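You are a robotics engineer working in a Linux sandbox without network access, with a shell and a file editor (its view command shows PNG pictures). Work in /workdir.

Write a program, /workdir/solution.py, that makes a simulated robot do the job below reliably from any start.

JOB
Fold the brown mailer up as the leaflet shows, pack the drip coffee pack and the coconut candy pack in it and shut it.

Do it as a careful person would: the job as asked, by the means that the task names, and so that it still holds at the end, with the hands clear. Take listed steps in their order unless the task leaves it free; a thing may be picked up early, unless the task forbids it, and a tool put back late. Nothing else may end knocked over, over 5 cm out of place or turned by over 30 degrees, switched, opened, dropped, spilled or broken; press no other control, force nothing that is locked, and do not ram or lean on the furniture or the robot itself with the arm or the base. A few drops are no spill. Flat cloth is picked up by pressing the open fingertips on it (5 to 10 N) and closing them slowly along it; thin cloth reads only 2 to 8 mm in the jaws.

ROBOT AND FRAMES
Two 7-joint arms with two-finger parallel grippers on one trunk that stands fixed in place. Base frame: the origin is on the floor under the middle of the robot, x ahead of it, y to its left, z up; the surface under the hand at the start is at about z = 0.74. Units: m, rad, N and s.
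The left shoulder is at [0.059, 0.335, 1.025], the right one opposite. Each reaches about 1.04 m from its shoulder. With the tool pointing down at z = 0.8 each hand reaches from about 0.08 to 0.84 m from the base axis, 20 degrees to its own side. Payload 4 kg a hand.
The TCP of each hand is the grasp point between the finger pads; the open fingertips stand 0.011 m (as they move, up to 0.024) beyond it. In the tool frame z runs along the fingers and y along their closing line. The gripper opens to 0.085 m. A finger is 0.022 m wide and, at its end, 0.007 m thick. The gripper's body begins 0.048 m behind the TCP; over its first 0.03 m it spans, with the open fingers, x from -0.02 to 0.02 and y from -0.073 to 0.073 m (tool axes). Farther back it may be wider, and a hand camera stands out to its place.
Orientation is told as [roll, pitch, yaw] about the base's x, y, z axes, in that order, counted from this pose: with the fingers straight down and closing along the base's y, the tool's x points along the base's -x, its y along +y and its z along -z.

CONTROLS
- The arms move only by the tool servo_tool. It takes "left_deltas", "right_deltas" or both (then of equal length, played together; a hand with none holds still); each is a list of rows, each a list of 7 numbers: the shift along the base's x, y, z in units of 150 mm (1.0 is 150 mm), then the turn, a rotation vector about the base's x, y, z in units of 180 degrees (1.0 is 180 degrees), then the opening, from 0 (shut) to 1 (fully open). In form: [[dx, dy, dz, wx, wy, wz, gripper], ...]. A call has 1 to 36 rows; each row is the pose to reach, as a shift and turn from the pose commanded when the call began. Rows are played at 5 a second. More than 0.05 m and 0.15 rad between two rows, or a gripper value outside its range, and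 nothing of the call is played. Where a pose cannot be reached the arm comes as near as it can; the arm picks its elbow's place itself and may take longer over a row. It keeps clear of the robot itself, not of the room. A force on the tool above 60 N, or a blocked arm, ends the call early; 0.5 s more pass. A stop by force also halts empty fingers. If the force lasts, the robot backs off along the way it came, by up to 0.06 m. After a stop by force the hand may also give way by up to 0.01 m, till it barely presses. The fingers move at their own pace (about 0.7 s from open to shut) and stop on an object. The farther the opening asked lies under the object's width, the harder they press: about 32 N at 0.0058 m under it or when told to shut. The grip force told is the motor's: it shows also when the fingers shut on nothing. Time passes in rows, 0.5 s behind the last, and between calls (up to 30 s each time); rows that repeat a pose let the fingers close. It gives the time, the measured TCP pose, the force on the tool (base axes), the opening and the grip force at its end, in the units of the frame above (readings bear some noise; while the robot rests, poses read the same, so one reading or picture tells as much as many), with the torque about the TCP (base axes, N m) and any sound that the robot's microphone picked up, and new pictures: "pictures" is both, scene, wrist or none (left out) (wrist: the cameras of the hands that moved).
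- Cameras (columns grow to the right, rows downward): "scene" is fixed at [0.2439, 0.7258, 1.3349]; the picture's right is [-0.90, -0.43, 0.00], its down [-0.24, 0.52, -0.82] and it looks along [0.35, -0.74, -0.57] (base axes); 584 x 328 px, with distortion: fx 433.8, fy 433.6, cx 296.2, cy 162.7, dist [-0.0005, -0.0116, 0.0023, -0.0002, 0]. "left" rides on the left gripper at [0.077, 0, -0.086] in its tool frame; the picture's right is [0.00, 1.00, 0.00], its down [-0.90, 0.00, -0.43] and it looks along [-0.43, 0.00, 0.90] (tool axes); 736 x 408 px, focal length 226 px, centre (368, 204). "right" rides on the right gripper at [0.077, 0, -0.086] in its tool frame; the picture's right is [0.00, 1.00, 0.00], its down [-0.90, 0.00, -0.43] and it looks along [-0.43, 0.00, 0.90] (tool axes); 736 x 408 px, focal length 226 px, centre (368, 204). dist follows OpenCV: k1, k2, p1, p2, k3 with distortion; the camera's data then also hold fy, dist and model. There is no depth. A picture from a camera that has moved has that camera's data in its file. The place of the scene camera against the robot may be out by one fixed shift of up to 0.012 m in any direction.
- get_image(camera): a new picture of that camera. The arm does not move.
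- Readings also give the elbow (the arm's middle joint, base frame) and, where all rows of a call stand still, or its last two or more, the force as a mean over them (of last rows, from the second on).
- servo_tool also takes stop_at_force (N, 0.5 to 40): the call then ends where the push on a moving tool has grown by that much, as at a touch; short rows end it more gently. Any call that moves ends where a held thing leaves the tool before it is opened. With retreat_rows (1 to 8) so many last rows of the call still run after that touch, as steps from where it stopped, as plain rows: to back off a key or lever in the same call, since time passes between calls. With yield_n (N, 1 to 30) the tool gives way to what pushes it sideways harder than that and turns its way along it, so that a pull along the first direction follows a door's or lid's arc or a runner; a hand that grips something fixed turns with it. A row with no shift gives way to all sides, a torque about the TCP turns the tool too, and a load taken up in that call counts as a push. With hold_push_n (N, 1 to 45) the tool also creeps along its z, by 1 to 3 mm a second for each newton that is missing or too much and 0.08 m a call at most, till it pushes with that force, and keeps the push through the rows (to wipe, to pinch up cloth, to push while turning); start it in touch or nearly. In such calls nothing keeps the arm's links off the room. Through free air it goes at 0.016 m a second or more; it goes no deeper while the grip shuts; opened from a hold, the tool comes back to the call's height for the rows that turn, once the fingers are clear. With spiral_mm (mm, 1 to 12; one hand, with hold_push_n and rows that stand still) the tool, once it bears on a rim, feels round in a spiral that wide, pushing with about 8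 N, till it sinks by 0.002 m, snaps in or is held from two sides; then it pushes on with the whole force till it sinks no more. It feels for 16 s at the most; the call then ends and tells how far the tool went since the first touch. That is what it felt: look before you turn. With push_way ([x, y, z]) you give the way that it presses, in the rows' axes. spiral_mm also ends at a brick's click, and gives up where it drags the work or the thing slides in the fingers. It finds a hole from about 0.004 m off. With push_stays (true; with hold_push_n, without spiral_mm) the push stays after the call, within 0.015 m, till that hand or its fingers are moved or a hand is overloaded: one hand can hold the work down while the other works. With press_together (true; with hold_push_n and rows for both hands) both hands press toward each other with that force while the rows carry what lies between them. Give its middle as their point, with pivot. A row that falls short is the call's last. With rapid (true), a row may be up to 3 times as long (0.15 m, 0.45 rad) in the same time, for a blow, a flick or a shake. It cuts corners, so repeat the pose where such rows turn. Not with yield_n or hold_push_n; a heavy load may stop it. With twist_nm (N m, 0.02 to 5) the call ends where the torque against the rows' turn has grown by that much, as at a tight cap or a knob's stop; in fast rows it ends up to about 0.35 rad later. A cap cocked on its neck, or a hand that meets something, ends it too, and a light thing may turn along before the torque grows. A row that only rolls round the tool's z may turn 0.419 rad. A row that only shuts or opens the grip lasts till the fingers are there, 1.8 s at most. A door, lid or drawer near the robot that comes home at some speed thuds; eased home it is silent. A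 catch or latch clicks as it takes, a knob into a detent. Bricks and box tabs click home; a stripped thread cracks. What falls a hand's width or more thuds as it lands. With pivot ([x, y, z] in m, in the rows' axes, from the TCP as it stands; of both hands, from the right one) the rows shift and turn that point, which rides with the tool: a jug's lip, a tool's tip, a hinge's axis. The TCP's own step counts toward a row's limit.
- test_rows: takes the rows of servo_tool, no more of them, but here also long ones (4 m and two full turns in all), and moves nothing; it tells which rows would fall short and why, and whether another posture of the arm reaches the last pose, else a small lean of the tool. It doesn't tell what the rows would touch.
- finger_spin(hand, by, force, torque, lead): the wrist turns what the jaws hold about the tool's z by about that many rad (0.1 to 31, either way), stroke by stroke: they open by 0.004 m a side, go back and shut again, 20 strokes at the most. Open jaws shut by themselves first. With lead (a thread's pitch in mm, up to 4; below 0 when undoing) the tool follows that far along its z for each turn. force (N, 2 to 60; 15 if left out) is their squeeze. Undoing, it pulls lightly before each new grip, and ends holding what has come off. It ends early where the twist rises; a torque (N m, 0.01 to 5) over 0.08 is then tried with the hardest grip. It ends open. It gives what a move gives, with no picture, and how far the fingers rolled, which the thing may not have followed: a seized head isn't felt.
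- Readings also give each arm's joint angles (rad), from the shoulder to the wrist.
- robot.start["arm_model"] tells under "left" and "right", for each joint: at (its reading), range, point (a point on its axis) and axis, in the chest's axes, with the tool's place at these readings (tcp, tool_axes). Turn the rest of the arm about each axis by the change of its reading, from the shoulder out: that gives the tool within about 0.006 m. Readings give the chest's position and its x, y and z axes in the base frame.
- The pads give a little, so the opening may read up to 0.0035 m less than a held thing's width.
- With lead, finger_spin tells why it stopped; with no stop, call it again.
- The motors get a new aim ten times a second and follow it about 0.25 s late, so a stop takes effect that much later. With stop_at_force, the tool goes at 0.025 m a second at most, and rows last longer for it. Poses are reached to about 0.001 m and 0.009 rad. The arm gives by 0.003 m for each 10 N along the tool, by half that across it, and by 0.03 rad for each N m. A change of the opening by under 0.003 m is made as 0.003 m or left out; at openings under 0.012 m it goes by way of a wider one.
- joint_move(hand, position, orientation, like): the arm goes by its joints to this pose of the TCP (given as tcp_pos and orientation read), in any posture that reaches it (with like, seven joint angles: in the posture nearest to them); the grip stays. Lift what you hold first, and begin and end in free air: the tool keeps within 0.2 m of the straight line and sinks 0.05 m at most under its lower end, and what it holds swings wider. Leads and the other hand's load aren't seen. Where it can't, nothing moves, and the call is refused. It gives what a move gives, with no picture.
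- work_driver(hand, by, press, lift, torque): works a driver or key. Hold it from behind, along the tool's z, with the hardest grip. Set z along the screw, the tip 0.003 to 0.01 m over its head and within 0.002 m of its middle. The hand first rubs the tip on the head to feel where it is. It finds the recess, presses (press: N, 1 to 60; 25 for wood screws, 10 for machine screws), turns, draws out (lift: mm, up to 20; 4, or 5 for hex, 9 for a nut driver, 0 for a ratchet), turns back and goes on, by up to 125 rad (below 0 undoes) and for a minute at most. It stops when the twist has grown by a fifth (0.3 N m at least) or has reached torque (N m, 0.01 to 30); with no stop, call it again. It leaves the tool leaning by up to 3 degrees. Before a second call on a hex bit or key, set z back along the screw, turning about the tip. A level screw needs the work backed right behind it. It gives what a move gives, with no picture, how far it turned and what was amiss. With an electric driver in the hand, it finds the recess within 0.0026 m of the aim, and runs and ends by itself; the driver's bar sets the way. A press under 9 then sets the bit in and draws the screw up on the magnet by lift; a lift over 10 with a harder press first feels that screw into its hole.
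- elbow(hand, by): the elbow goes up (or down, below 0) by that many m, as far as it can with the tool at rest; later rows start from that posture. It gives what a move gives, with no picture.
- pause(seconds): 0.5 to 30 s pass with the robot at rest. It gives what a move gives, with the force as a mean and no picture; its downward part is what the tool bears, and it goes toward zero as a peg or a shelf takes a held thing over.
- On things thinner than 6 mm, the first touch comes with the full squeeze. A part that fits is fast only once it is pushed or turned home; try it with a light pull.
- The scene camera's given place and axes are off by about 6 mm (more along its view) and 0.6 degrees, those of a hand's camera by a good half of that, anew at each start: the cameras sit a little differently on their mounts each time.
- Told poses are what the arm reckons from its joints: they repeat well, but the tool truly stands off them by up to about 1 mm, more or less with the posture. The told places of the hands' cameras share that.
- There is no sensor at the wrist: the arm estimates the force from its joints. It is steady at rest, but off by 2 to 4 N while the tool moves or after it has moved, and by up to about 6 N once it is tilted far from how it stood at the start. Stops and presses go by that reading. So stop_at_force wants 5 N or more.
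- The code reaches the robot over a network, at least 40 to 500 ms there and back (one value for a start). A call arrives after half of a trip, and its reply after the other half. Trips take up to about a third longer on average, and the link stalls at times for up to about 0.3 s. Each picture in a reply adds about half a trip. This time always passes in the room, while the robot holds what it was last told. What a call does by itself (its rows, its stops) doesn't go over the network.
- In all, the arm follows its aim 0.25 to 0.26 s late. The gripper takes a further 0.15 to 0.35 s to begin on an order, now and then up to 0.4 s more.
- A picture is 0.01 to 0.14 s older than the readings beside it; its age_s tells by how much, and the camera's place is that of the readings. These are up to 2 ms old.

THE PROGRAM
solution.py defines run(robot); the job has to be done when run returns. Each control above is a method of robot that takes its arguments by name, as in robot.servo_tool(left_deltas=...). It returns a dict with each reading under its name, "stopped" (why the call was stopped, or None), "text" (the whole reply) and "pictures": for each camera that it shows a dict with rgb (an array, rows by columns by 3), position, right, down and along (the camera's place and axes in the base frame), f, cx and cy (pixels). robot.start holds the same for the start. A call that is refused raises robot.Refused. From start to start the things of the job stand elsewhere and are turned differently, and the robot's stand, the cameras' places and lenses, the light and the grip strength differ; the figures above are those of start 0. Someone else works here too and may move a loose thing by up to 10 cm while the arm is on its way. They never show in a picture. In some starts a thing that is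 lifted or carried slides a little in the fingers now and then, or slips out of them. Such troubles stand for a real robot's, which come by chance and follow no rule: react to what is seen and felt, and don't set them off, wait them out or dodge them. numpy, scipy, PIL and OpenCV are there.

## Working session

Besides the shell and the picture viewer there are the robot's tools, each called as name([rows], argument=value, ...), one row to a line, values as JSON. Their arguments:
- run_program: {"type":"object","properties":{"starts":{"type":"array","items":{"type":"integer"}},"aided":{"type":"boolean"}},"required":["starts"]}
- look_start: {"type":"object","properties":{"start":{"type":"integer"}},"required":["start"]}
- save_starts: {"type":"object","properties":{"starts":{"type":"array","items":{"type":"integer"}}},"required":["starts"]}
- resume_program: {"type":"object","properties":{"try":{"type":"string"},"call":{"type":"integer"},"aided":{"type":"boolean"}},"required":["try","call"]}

Start 0 reads:
time: 0.0
left_tcp_pos: [0.4827, 0.2492, 1.0403]
left_orientation: [0.0, 0.0, 0.0]
left_wrist_force: [0.0, 0.0, 0.0]
left_torque: [0.0, 0.0, 0.0]
left_opening: 0.0852
left_grasp_force: 0.0
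left_joint angles: [-0.159, 0.344, -0.485, 1.503, 0.162, 1.335, 2.801]
left_elbow: [0.1959, 0.3579, 1.4221]
right_tcp_pos: [0.4382, -0.1388, 1.08]
right_orientation: [0.0, 0.0, 0.0]
right_wrist_force: [0.0, 0.0, 0.0]
right_torque: [0.0, 0.0, 0.0]
right_opening: 0.0852
right_grasp_force: 0.2
right_joint angles: [-0.016, 0.344, -0.695, 1.414, 0.218, 1.461, 2.468]
right_elbow: [0.1979, -0.339, 1.4219]
chest position: [0.0, 0.0, 1.0249]
chest axes: [[1.0, -0.0002, 0.0], [0.0002, 1.0, 0.0], [0.0, 0.0, 1.0]]
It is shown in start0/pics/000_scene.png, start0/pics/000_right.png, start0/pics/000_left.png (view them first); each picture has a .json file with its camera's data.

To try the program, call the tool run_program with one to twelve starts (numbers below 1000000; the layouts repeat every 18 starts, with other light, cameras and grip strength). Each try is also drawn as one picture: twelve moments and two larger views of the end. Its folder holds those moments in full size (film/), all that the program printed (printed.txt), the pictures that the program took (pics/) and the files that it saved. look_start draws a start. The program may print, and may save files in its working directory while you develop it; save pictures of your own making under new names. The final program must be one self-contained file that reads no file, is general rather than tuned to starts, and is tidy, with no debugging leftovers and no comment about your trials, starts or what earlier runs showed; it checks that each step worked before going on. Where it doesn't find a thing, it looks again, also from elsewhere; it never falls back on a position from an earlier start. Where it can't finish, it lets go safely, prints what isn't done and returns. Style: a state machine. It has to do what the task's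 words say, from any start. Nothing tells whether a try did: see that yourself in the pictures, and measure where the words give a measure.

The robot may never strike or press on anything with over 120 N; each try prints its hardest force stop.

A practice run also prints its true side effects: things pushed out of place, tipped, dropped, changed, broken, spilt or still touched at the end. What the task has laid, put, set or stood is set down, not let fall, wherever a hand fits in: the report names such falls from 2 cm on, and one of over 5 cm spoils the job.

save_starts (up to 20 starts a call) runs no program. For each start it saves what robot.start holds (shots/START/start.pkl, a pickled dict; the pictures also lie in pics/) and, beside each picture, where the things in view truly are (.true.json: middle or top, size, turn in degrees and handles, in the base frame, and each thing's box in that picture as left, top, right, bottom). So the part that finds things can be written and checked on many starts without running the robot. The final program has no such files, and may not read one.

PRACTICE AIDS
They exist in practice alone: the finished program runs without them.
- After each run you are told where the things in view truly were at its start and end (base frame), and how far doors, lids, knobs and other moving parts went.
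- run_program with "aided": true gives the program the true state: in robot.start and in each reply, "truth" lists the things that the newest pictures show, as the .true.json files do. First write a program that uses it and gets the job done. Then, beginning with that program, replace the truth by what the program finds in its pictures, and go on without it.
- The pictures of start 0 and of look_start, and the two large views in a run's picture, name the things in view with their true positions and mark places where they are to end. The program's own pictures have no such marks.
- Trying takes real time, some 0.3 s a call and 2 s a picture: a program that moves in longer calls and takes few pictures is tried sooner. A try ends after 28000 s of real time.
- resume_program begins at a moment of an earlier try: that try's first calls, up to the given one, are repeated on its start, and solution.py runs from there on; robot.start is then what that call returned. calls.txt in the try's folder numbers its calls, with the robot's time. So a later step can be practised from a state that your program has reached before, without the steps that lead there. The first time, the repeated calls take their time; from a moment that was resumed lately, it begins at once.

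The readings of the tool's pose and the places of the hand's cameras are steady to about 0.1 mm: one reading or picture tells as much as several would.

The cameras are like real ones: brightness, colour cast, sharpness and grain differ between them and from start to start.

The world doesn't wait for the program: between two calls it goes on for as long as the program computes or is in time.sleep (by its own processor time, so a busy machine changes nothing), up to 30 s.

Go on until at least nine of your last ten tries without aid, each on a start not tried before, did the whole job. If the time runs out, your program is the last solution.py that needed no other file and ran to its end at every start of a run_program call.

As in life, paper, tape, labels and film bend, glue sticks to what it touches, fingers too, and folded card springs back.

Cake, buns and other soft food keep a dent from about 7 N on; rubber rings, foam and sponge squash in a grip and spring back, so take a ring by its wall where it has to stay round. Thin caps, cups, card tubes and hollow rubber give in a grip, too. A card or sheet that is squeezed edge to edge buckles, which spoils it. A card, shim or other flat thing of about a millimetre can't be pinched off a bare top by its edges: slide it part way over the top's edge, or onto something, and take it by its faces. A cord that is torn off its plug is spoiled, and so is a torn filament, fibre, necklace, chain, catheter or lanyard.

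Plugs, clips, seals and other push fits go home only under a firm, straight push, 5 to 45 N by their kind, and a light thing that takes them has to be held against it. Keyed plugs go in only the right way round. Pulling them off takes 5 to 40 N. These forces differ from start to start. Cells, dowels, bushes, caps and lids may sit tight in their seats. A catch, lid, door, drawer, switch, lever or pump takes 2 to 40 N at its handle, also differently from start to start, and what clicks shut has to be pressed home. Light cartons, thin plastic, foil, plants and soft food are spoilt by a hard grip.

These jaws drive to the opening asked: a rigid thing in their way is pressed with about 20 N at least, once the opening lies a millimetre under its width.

```bash
cd /workdir; ls -laR . | head -50; cat start0/pics/*.json; nproc; free -g; python3 -V
```

```text
.:
total 16
drwxr-xr-x  4 agent agent 4096 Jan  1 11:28 .
drwxr-xr-x 22 root  root  4096 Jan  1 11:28 ..
drwxr-xr-x  2 agent agent 4096 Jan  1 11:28 pics
drwxr-xr-x  3 agent agent 4096 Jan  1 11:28 start0

./pics:
total 8
drwxr-xr-x 2 agent agent 4096 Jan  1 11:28 .
drwxr-xr-x 4 agent agent 4096 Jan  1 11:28 ..

./start0:
total 12
drwxr-xr-x 3 agent agent 4096 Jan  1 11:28 .
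drwxr-xr-x 4 agent agent 4096 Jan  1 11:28 ..
drwxr-xr-x 2 agent agent 4096 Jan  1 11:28 pics

./start0/pics:
total 1088
drwxr-xr-x 2 agent agent   4096 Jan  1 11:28 .
drwxr-xr-x 3 agent agent   4096 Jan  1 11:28 ..
-rw-r--r-- 1 agent agent    195 Jan  1  1970 000_left.json
-rw-r--r-- 1 agent agent 453725 Jan  1  1970 000_left.png
-rw-r--r-- 1 agent agent    195 Jan  1  1970 000_right.json
-rw-r--r-- 1 agent agent 360733 Jan  1  1970 000_right.png
-rw-r--r-- 1 agent agent    279 Jan  1  1970 000_scene.json
-rw-r--r-- 1 agent agent 271076 Jan  1  1970 000_scene.png
{"position": [0.4052, 0.2492, 1.1267], "right": [0.0006, 1.0, 0.0003], "down": [0.9019, -0.0006, 0.4318], "along": [0.4318, 0.0001, -0.9019], "f": 225.8, "cx": 368.0, "cy": 204.0, "age_s": 0.019}{"position": [0.3612, -0.139, 1.1659], "right": [0.0011, 1.0, 0.0009], "down": [0.9021, -0.0013, 0.4314], "along": [0.4314, 0.0003, -0.9021], "f": 225.8, "cx": 368.0, "cy": 204.0, "age_s": 0.043}{"position": [0.2439, 0.7258, 1.3349], "right": [-0.9039, -0.4278, 0.0], "down": [-0.2448, 0.5172, -0.8201], "along": [0.3508, -0.7413, -0.5722], "f": 433.8, "cx": 296.2, "cy": 162.7, "fy": 433.6, "dist": [-0.0005, -0.0116, 0.0023, -0.0002, 0], "model": "radial", "age_s": 0.096}2
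               total        used        free      shared  buff/cache   available
Mem:               3           0           3           0           0           3
Swap:              0           0           0
Python 3.13.15
```

View /workdir/start0/pics/000_scene.png

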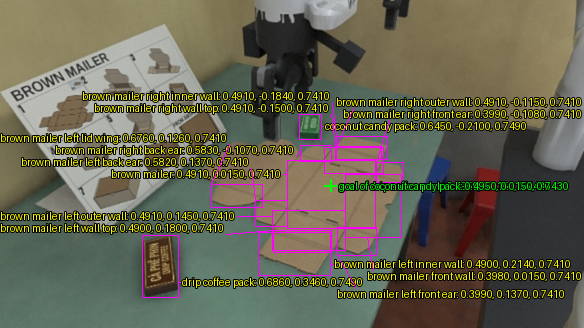

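View /workdir/start0/pics/000_right.png

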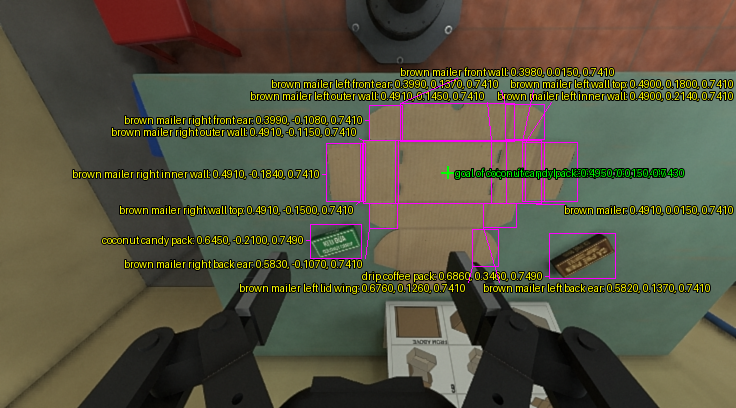

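View /workdir/start0/pics/000_left.png

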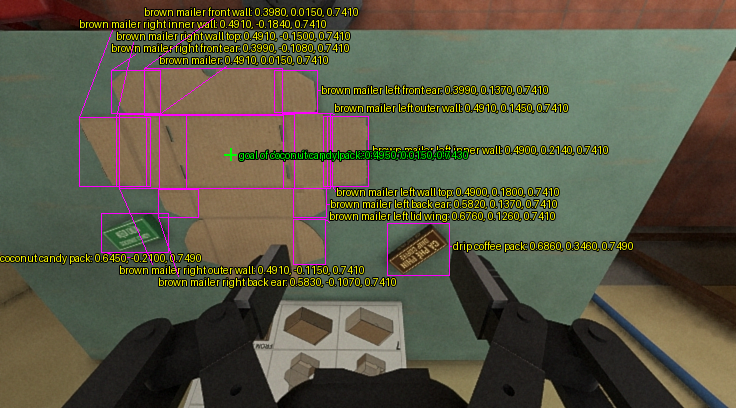

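save_starts(starts=[0,1,2,3,4,5,6,7,8,9,10,11,12,13,14,15,16,17])

```text
shots/0: start.pkl, pics/000_scene.true.json, pics/000_right.true.json, pics/000_left.true.json
shots/1: start.pkl, pics/000_scene.true.json, pics/000_right.true.json, pics/000_left.true.json
shots/2: start.pkl, pics/000_scene.true.json, pics/000_right.true.json, pics/000_left.true.json
shots/3: start.pkl, pics/000_scene.true.json, pics/000_right.true.json, pics/000_left.true.json
shots/4: start.pkl, pics/000_scene.true.json, pics/000_right.true.json, pics/000_left.true.json
shots/5: start.pkl, pics/000_scene.true.json, pics/000_right.true.json, pics/000_left.true.json
shots/6: start.pkl, pics/000_scene.true.json, pics/000_right.true.json, pics/000_left.true.json
shots/7: start.pkl, pics/000_scene.true.json, pics/000_right.true.json, pics/000_left.true.json
shots/8: start.pkl, pics/000_scene.true.json, pics/000_right.true.json, pics/000_left.true.json
shots/9: start.pkl, pics/000_scene.true.json, pics/000_right.true.json, pics/000_left.true.json
shots/10: start.pkl, pics/000_scene.true.json, pics/000_right.true.json, pics/000_left.true.json
shots/11: start.pkl, pics/000_scene.true.json, pics/000_right.true.json, pics/000_left.true.json
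shots/12: start.pkl, pics/000_scene.true.json, pics/000_right.true.json, pics/000_left.true.json
shots/13: start.pkl, pics/000_scene.true.json, pics/000_right.true.json, pics/000_left.true.json
shots/14: start.pkl, pics/000_scene.true.json, pics/000_right.true.json, pics/000_left.true.json
shots/15: start.pkl, pics/000_scene.true.json, pics/000_right.true.json, pics/000_left.true.json
shots/16: start.pkl, pics/000_scene.true.json, pics/000_right.true.json, pics/000_left.true.json
shots/17: start.pkl, pics/000_scene.true.json, pics/000_right.true.json, pics/000_left.true.json
```

```bash
cd /workdir; ls shots/0 shots/0/pics; cat shots/0/pics/000_right.true.json; echo; python3 -c "
import pickle
s=pickle.load(open('shots/0/start.pkl','rb'))
for k,v in s.items():
    if k=='pictures':
        for c,p in v.items(): print(c,{a:(b if a!='rgb' else b.shape) for a,b in p.items()})
    else: print(k,v)
"; pip list 2>/dev/null
```

```text
shots/0:
pics
start.pkl

shots/0/pics:
000_left.json
000_left.png
000_left.true.json
000_right.json
000_right.png
000_right.true.json
000_scene.json
000_scene.png
000_scene.true.json
{"time_s": 0.0, "things": [{"name": "brown mailer", "centre": [0.491, 0.015, 0.741], "size": [0.196, 0.123, 0.003], "yaw": -90.0, "tilt": 0, "foot_top_z": [0.74, 0.743], "box": [395, 140, 506, 203]}, {"name": "drip coffee pack", "centre": [0.686, 0.346, 0.749], "size": [0.115, 0.052, 0.019], "yaw": -47.0, "tilt": 0, "foot_top_z": [0.74, 0.759], "box": [549, 233, 615, 278]}, {"name": "brown mailer inside", "top": [0.495, 0.015, 0.743], "size": [0.152, 0.096], "yaw": -90.0}, {"name": "coconut candy pack", "centre": [0.645, -0.21, 0.749], "size": [0.1, 0.05, 0.018], "yaw": 109.0, "tilt": 0, "foot_top_z": [0.74, 0.758], "box": [310, 224, 361, 258]}, {"name": "brown mailer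 left inner wall", "centre": [0.49, 0.214, 0.741], "handles": [[0.49, 0.237, 0.741]], "moves": "turns", "axis": [1.0, 0.0, 0.0], "pivot": [0.49, 0.183, 0.741], "now": 0.0, "shut_open": [90.0, 0.0], "box": [525, 142, 577, 201]}, {"name": "brown mailer left wall top", "centre": [0.49, 0.18, 0.741], "moves": "turns", "axis": [1.0, 0.0, 0.0], "pivot": [0.49, 0.176, 0.741], "now": 0.0, "shut_open": [90.0, 0.0], "box": [522, 142, 544, 201]}, {"name": "brown mailer left outer wall", "centre": [0.491, 0.145, 0.741], "moves": "turns", "axis": [1.0, 0.0, 0.0], "pivot": [0.491, 0.113, 0.741], "now": 0.0, "shut_open": [90.0, 0.0], "box": [491, 140, 541, 203]}, {"name": "brown mailer left front ear", "centre": [0.399, 0.137, 0.741], "handles": [[0.403, 0.159, 0.741]], "moves": "turns", "axis": [1.0, 0.0, 0.0], "pivot": [0.397, 0.11, 0.741], "now": -0.0, "shut_open": [90.0, 0.0], "box": [505, 104, 544, 139]}, {"name": "brown mailer left back ear", "centre": [0.582, 0.137, 0.741], "handles": [[0.578, 0.159, 0.741]], "moves": "turns", "axis": [1.0, 0.0, 0.0], "pivot": [0.584, 0.11, 0.741], "now": 0.0, "shut_open": [90.0, 0.0], "box": [483, 203, 516, 227]}, {"name": "brown mailer right front ear", "centre": [0.399, -0.108, 0.741], "handles": [[0.403, -0.13, 0.741]], "moves": "turns", "axis": [-1.0, 0.0, 0.0], "pivot": [0.397, -0.08, 0.741], "now": -0.0, "shut_open": [90.0, 0.0], "box": [369, 105, 402, 140]}, {"name": "brown mailer right wall top", "centre": [0.491, -0.15, 0.741], "moves": "turns", "axis": [-1.0, 0.0, 0.0], "pivot": [0.491, -0.146, 0.741], "now": 0.0, "shut_open": [90.0, 0.0], "box": [360, 143, 365, 201]}, {"name": "brown mailer right outer wall", "centre": [0.491, -0.115, 0.741], "moves": "turns", "axis": [-1.0, 0.0, 0.0], "pivot": [0.491, -0.083, 0.741], "now": 0.0, "shut_open":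 [90.0, 0.0], "box": [363, 140, 398, 203]}, {"name": "brown mailer right inner wall", "centre": [0.491, -0.184, 0.741], "handles": [[0.491, -0.208, 0.741]], "moves": "turns", "axis": [-1.0, 0.0, 0.0], "pivot": [0.491, -0.153, 0.741], "now": 0.0, "shut_open": [90.0, 0.0], "box": [326, 143, 362, 201]}, {"name": "brown mailer right back ear", "centre": [0.583, -0.107, 0.741], "handles": [[0.579, -0.129, 0.741]], "moves": "turns", "axis": [-1.0, 0.0, 0.0], "pivot": [0.585, -0.08, 0.741], "now": 0.0, "shut_open": [90.0, 0.0], "box": [369, 203, 397, 228]}, {"name": "brown mailer front wall", "centre": [0.398, 0.015, 0.741], "moves": "turns", "axis": [0.0, 1.0, 0.0], "pivot": [0.429, 0.015, 0.741], "now": 0.0, "shut_open": [90.0, 0.0], "box": [400, 103, 514, 141]}, {"name": "brown mailer left lid wing", "centre": [0.676, 0.126, 0.741], "handles": [[0.689, 0.148, 0.741]], "moves": "turns", "axis": [1.0, 0.0, 0.0], "pivot": [0.673, 0.102, 0.741], "now": 0.0, "shut_open": [90.0, 0.0], "box": [472, 229, 498, 266]}]}
stopped None
text time: 0.0
left_tcp_pos: [0.4827, 0.2492, 1.0403]
left_orientation: [0.0, 0.0, 0.0]
left_wrist_force: [0.0, 0.0, 0.0]
left_torque: [0.0, 0.0, 0.0]
left_opening: 0.0852
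left_grasp_force: 0.0
left_joint angles: [-0.159, 0.344, -0.485, 1.503, 0.162, 1.335, 2.801]
left_elbow: [0.1959, 0.3579, 1.4221]
right_tcp_pos: [0.4382, -0.1388, 1.08]
right_orientation: [0.0, 0.0, 0.0]
right_wrist_force: [0.0, 0.0, 0.0]
right_torque: [0.0, 0.0, 0.0]
right_opening: 0.0852
right_grasp_force: 0.2
right_joint angles: [-0.016, 0.344, -0.695, 1.414, 0.218, 1.461, 2.468]
right_elbow: [0.1979, -0.339, 1.4219]
chest position: [0.0, 0.0, 1.0249]
chest axes: [[1.0, -0.0002, 0.0], [0.0002, 1.0, 0.0], [0.0, 0.0, 1.0]]
time 0.0
left_tcp_pos [0.4827, 0.2492, 1.0403]
left_orientation [0.0, 0.0, 0.0]
left_wrist_force [0.0, 0.0, 0.0]
left_torque [0.0, 0.0, 0.0]
left_opening 0.0852
left_grasp_force 0.0
left_joint angles [-0.159, 0.344, -0.485, 1.503, 0.162, 1.335, 2.801]
left_elbow [0.1959, 0.3579, 1.4221]
right_tcp_pos [0.4382, -0.1388, 1.08]
right_orientation [0.0, 0.0, 0.0]
right_wrist_force [0.0, 0.0, 0.0]
right_torque [0.0, 0.0, 0.0]
right_opening 0.0852
right_grasp_force 0.2
right_joint angles [-0.016, 0.344, -0.695, 1.414, 0.218, 1.461, 2.468]
right_elbow [0.1979, -0.339, 1.4219]
chest position [0.0, 0.0, 1.0249]
chest axes [[1.0, -0.0002, 0.0], [0.0002, 1.0, 0.0], [0.0, 0.0, 1.0]]
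scene {'position': array([0.2439, 0.7258, 1.3349]), 'right': array([-0.9039, -0.4278,  0.    ]), 'down': array([-0.2448,  0.5172, -0.8201]), 'along': array([ 0.3508, -0.7413, -0.5722]), 'f': 433.8, 'cx': 296.2, 'cy': 162.7, 'fy': 433.6, 'dist': array([-0.0005, -0.0116,  0.0023, -0.0002,  0.    ]), 'model': 'radial', 'age_s': 0.096, 'rgb': (328, 584, 3)}
right {'position': array([ 0.3612, -0.139 ,  1.1659]), 'right': array([1.1e-03, 1.0e+00, 9.0e-04]), 'down': array([ 0.9021, -0.0013,  0.4314]), 'along': array([ 4.314e-01,  3.000e-04, -9.021e-01]), 'f': 225.8, 'cx': 368.0, 'cy': 204.0, 'age_s': 0.043, 'rgb': (408, 736, 3)}
left {'position': array([0.4052, 0.2492, 1.1267]), 'right': array([6.e-04, 1.e+00, 3.e-04]), 'down': array([ 9.019e-01, -6.000e-04,  4.318e-01]), 'along': array([ 4.318e-01,  1.000e-04, -9.019e-01]), 'f': 225.8, 'cx': 368.0, 'cy': 204.0, 'age_s': 0.019, 'rgb': (408, 736, 3)}
arm_model {'left': {'at': [-0.15813, 0.34366, -0.4859, 1.50203, 0.16284, 1.33553, 2.80038], 'range': [[-3.05433, 3.05433], [-2.19911, 2.19911], [-3.05433, 3.05433], [0.03491, 2.53073], [-3.05433, 3.05433], [-2.04204, 2.04204], [-3.05433, 3.05433]], 'point': [[0.06, 0.33, -0.1284], [0.0592, 0.3353, 0.0], [0.1282, 0.3528, 0.1981], [0.1963, 0.3579, 0.3971], [0.3854, 0.284, 0.3497], [0.4824, 0.2494, 0.325], [0.4825, 0.2492, 0.1576]], 'axis': [[0.0, 0.0, -1.0], [-0.1575, 0.9875, 0.0], [0.3328, 0.0531, 0.9415], [0.295, 0.9424, -0.1574], [0.9164, -0.3257, -0.2326], [0.3349, 0.9422, 0.0002], [0.0006, 0.0, -1.0]], 'slides': [False, False, False, False, False, False, False], 'tcp': [0.4826, 0.2492, 0.0155], 'tool_axes': [[-1.0, 0.0004, -0.0006], [0.0004, 1.0, 0.0], [0.0006, 0.0, -1.0]]}, 'right': {'at': [-0.01641, 0.34418, -0.69534, 1.41372, 0.21886, 1.46154, 2.46772], 'range': [[-3.05433, 3.05433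], [-2.19911, 2.19911], [-3.05433, 3.05433], [0.03491, 2.53073], [-3.05433, 3.05433], [-2.04204, 2.04204], [-3.05433, 3.05433]], 'point': [[0.06, -0.33, -0.1284], [0.0599, -0.3354, 0.0], [0.1308, -0.3429, 0.198], [0.198, -0.3391, 0.3975], [0.3562, -0.2049, 0.3762], [0.4384, -0.1391, 0.3647], [0.4383, -0.1389, 0.1973]], 'axis': [[0.0, 0.0, 1.0], [0.0164, 0.9999, 0.0], [-0.3373, 0.0055, -0.9414], [-0.5904, 0.7776, 0.2162], [-0.777, -0.6201, 0.1086], [-0.6238, 0.7816, 0.0003], [-0.0002, -0.0005, 1.0]], 'slides': [False, False, False, False, False, False, False], 'tcp': [0.4383, -0.1388, 0.0552], 'tool_axes': [[-1.0, 0.0004, -0.0002], [0.0004, 1.0, 0.0005], [0.0002, 0.0005, -1.0]]}}
```

```bash
cd /workdir; mkdir -p v; python3 -c "
import cv2,numpy as np
for cam in ['scene','left','right']:
  ims=[cv2.imread(f'shots/{i}/pics/000_{cam}.png') for i in range(18)]
  ims=[cv2.resize(i,(584,328)) for i in ims]
  for k in range(2):
    rows=[np.hstack(ims[k*9+r*3:k*9+r*3+3]) for r in range(3)]
    cv2.imwrite(f'v/all_{cam}{k}.png',np.vstack(rows))
im=cv2.imread('shots/0/pics/000_scene.png')
cv2.imwrite('v/s0.png',cv2.resize(im,None,fx=3,fy=3,interpolation=cv2.INTER_CUBIC))
im=cv2.imread('shots/0/pics/000_right.png')
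cv2.imwrite('v/r0.png',cv2.resize(im[60:408,280:640],None,fx=4,fy=4,interpolation=cv2.INTER_CUBIC))
"
python3 - <<E
import json
for i in range(18):
    T={}
    for c in ['scene','left','right']:
        for t in json.load(open(f'/workdir/shots/{i}/pics/000_{c}.true.json'))['things']: T[t['name']]=t
    print(i)
    for n,t in T.items():
        if 'size' in t: print('   ',n,t.get('centre',t.get('top')),t['size'],t['yaw'])
    if i==0: print(list(T))
E
```

```text
0
    brown mailer [0.491, 0.015, 0.741] [0.196, 0.123, 0.003] -90.0
    drip coffee pack [0.686, 0.346, 0.749] [0.115, 0.052, 0.019] -47.0
    brown mailer inside [0.495, 0.015, 0.743] [0.152, 0.096] -90.0
    coconut candy pack [0.645, -0.21, 0.749] [0.1, 0.05, 0.018] 109.0
['brown mailer', 'drip coffee pack', 'brown mailer inside', 'coconut candy pack', 'brown mailer left inner wall', 'brown mailer left wall top', 'brown mailer left outer wall', 'brown mailer left front ear', 'brown mailer left back ear', 'brown mailer right front ear', 'brown mailer right wall top', 'brown mailer right outer wall', 'brown mailer right inner wall', 'brown mailer right back ear', 'brown mailer front wall', 'brown mailer left lid wing']
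1
    brown mailer [0.516, 0.038, 0.741] [0.196, 0.123, 0.003] -83.0
    drip coffee pack [0.702, 0.345, 0.749] [0.115, 0.052, 0.019] -43.0
    brown mailer inside [0.52, 0.039, 0.743] [0.152, 0.096] -83.0
    coconut candy pack [0.653, -0.215, 0.749] [0.1, 0.05, 0.018] -97.0
2
    brown mailer [0.596, 0.067, 0.741] [0.196, 0.123, 0.003] -117.0
    drip coffee pack [0.669, 0.404, 0.749] [0.115, 0.052, 0.019] 27.0
    brown mailer inside [0.599, 0.065, 0.743] [0.152, 0.096] -117.0
    coconut candy pack [0.694, -0.306, 0.749] [0.1, 0.05, 0.018] -105.0
3
    brown mailer [0.506, 0.004, 0.741] [0.196, 0.123, 0.003] -97.0
    drip coffee pack [0.737, 0.351, 0.749] [0.115, 0.052, 0.019] -45.0
    brown mailer inside [0.51, 0.004, 0.743] [0.152, 0.096] -97.0
    coconut candy pack [0.695, -0.24, 0.749] [0.1, 0.05, 0.018] -68.0
4
    brown mailer [0.529, 0.026, 0.741] [0.196, 0.123, 0.003] -83.0
    drip coffee pack [0.764, 0.338, 0.749] [0.115, 0.052, 0.019] -179.0
    brown mailer inside [0.533, 0.026, 0.743] [0.152, 0.096] -83.0
    coconut candy pack [0.688, -0.233, 0.749] [0.1, 0.05, 0.018] -152.0
5
    brown mailer [0.684, 0.091, 0.741] [0.196, 0.123, 0.003] 100.0
    drip coffee pack [0.831, 0.37, 0.749] [0.115, 0.052, 0.019] -80.0
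    brown mailer inside [0.68, 0.091, 0.743] [0.152, 0.096] 100.0
    coconut candy pack [0.674, -0.327, 0.749] [0.1, 0.05, 0.018] -98.0
6
    brown mailer [0.493, -0.008, 0.741] [0.196, 0.123, 0.003] -64.0
    drip coffee pack [0.657, 0.293, 0.749] [0.115, 0.052, 0.019] -121.0
    brown mailer inside [0.497, -0.007, 0.743] [0.152, 0.096] -64.0
    coconut candy pack [0.687, -0.194, 0.749] [0.1, 0.05, 0.018] 61.0
7
    brown mailer [0.466, -0.046, 0.741] [0.196, 0.123, 0.003] -112.0
    drip coffee pack [0.674, 0.182, 0.749] [0.115, 0.052, 0.019] 176.0
    brown mailer inside [0.47, -0.048, 0.743] [0.152, 0.096] -112.0
    coconut candy pack [0.483, -0.356, 0.749] [0.1, 0.05, 0.018] -114.0
8
    brown mailer [0.559, 0.081, 0.741] [0.196, 0.123, 0.003] -53.0
    drip coffee pack [0.633, 0.449, 0.749] [0.115, 0.052, 0.019] -108.0
    brown mailer inside [0.562, 0.083, 0.743] [0.152, 0.096] -53.0
    coconut candy pack [0.8, -0.238, 0.749] [0.1, 0.05, 0.018] -154.0
9
    brown mailer [0.52, 0.023, 0.741] [0.196, 0.123, 0.003] -99.0
    drip coffee pack [0.738, 0.18, 0.749] [0.115, 0.052, 0.019] -175.0
    brown mailer inside [0.524, 0.022, 0.743] [0.152, 0.096] -99.0
    coconut candy pack [0.682, -0.262, 0.749] [0.1, 0.05, 0.018] 21.0
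10
    brown mailer [0.522, 0.025, 0.741] [0.196, 0.123, 0.003] -92.0
    drip coffee pack [0.713, 0.328, 0.749] [0.115, 0.052, 0.019] 73.0
    brown mailer inside [0.526, 0.025, 0.743] [0.152, 0.096] -92.0
    coconut candy pack [0.628, -0.245, 0.749] [0.1, 0.05, 0.018] -101.0
11
    brown mailer [0.631, -0.049, 0.741] [0.196, 0.123, 0.003] 29.0
    drip coffee pack [0.672, 0.296, 0.749] [0.115, 0.052, 0.019] -8.0
    brown mailer inside [0.629, -0.045, 0.743] [0.152, 0.096] 29.0
    coconut candy pack [0.665, -0.368, 0.749] [0.1, 0.05, 0.018] 74.0
12
    brown mailer [0.697, -0.18, 0.741] [0.196, 0.123, 0.003] 106.0
    drip coffee pack [0.795, 0.213, 0.749] [0.115, 0.052, 0.019] 154.0
    brown mailer inside [0.693, -0.181, 0.743] [0.152, 0.096] 106.0
    coconut candy pack [0.817, -0.419, 0.749] [0.1, 0.05, 0.018] -170.0
13
    brown mailer [0.533, -0.015, 0.741] [0.196, 0.123, 0.003] 41.0
    drip coffee pack [0.603, 0.353, 0.749] [0.115, 0.052, 0.019] -23.0
    brown mailer inside [0.53, -0.012, 0.743] [0.152, 0.096] 41.0
    coconut candy pack [0.682, -0.268, 0.749] [0.1, 0.05, 0.018] -83.0
14
    brown mailer [0.57, 0.0, 0.741] [0.196, 0.123, 0.003] -5.0
    drip coffee pack [0.733, 0.417, 0.749] [0.115, 0.052, 0.019] 97.0
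    brown mailer inside [0.571, 0.004, 0.743] [0.152, 0.096] -5.0
    coconut candy pack [0.597, -0.249, 0.749] [0.1, 0.05, 0.018] -33.0
15
    brown mailer [0.493, 0.207, 0.741] [0.196, 0.123, 0.003] -96.0
    drip coffee pack [0.727, 0.431, 0.749] [0.115, 0.052, 0.019] 71.0
    brown mailer inside [0.497, 0.206, 0.743] [0.152, 0.096] -96.0
    coconut candy pack [0.709, -0.177, 0.749] [0.1, 0.05, 0.018] 64.0
16
    brown mailer [0.575, -0.009, 0.741] [0.196, 0.123, 0.003] 70.0
    drip coffee pack [0.733, 0.358, 0.749] [0.115, 0.052, 0.019] -51.0
    brown mailer inside [0.571, -0.008, 0.743] [0.152, 0.096] 70.0
    coconut candy pack [0.686, -0.232, 0.749] [0.1, 0.05, 0.018] 130.0
17
    brown mailer [0.519, -0.091, 0.741] [0.196, 0.123, 0.003] -114.0
    drip coffee pack [0.442, 0.278, 0.749] [0.115, 0.052, 0.019] -170.0
    brown mailer inside [0.523, -0.093, 0.743] [0.152, 0.096] -114.0
    coconut candy pack [0.82, -0.344, 0.749] [0.1, 0.05, 0.018] -166.0
```

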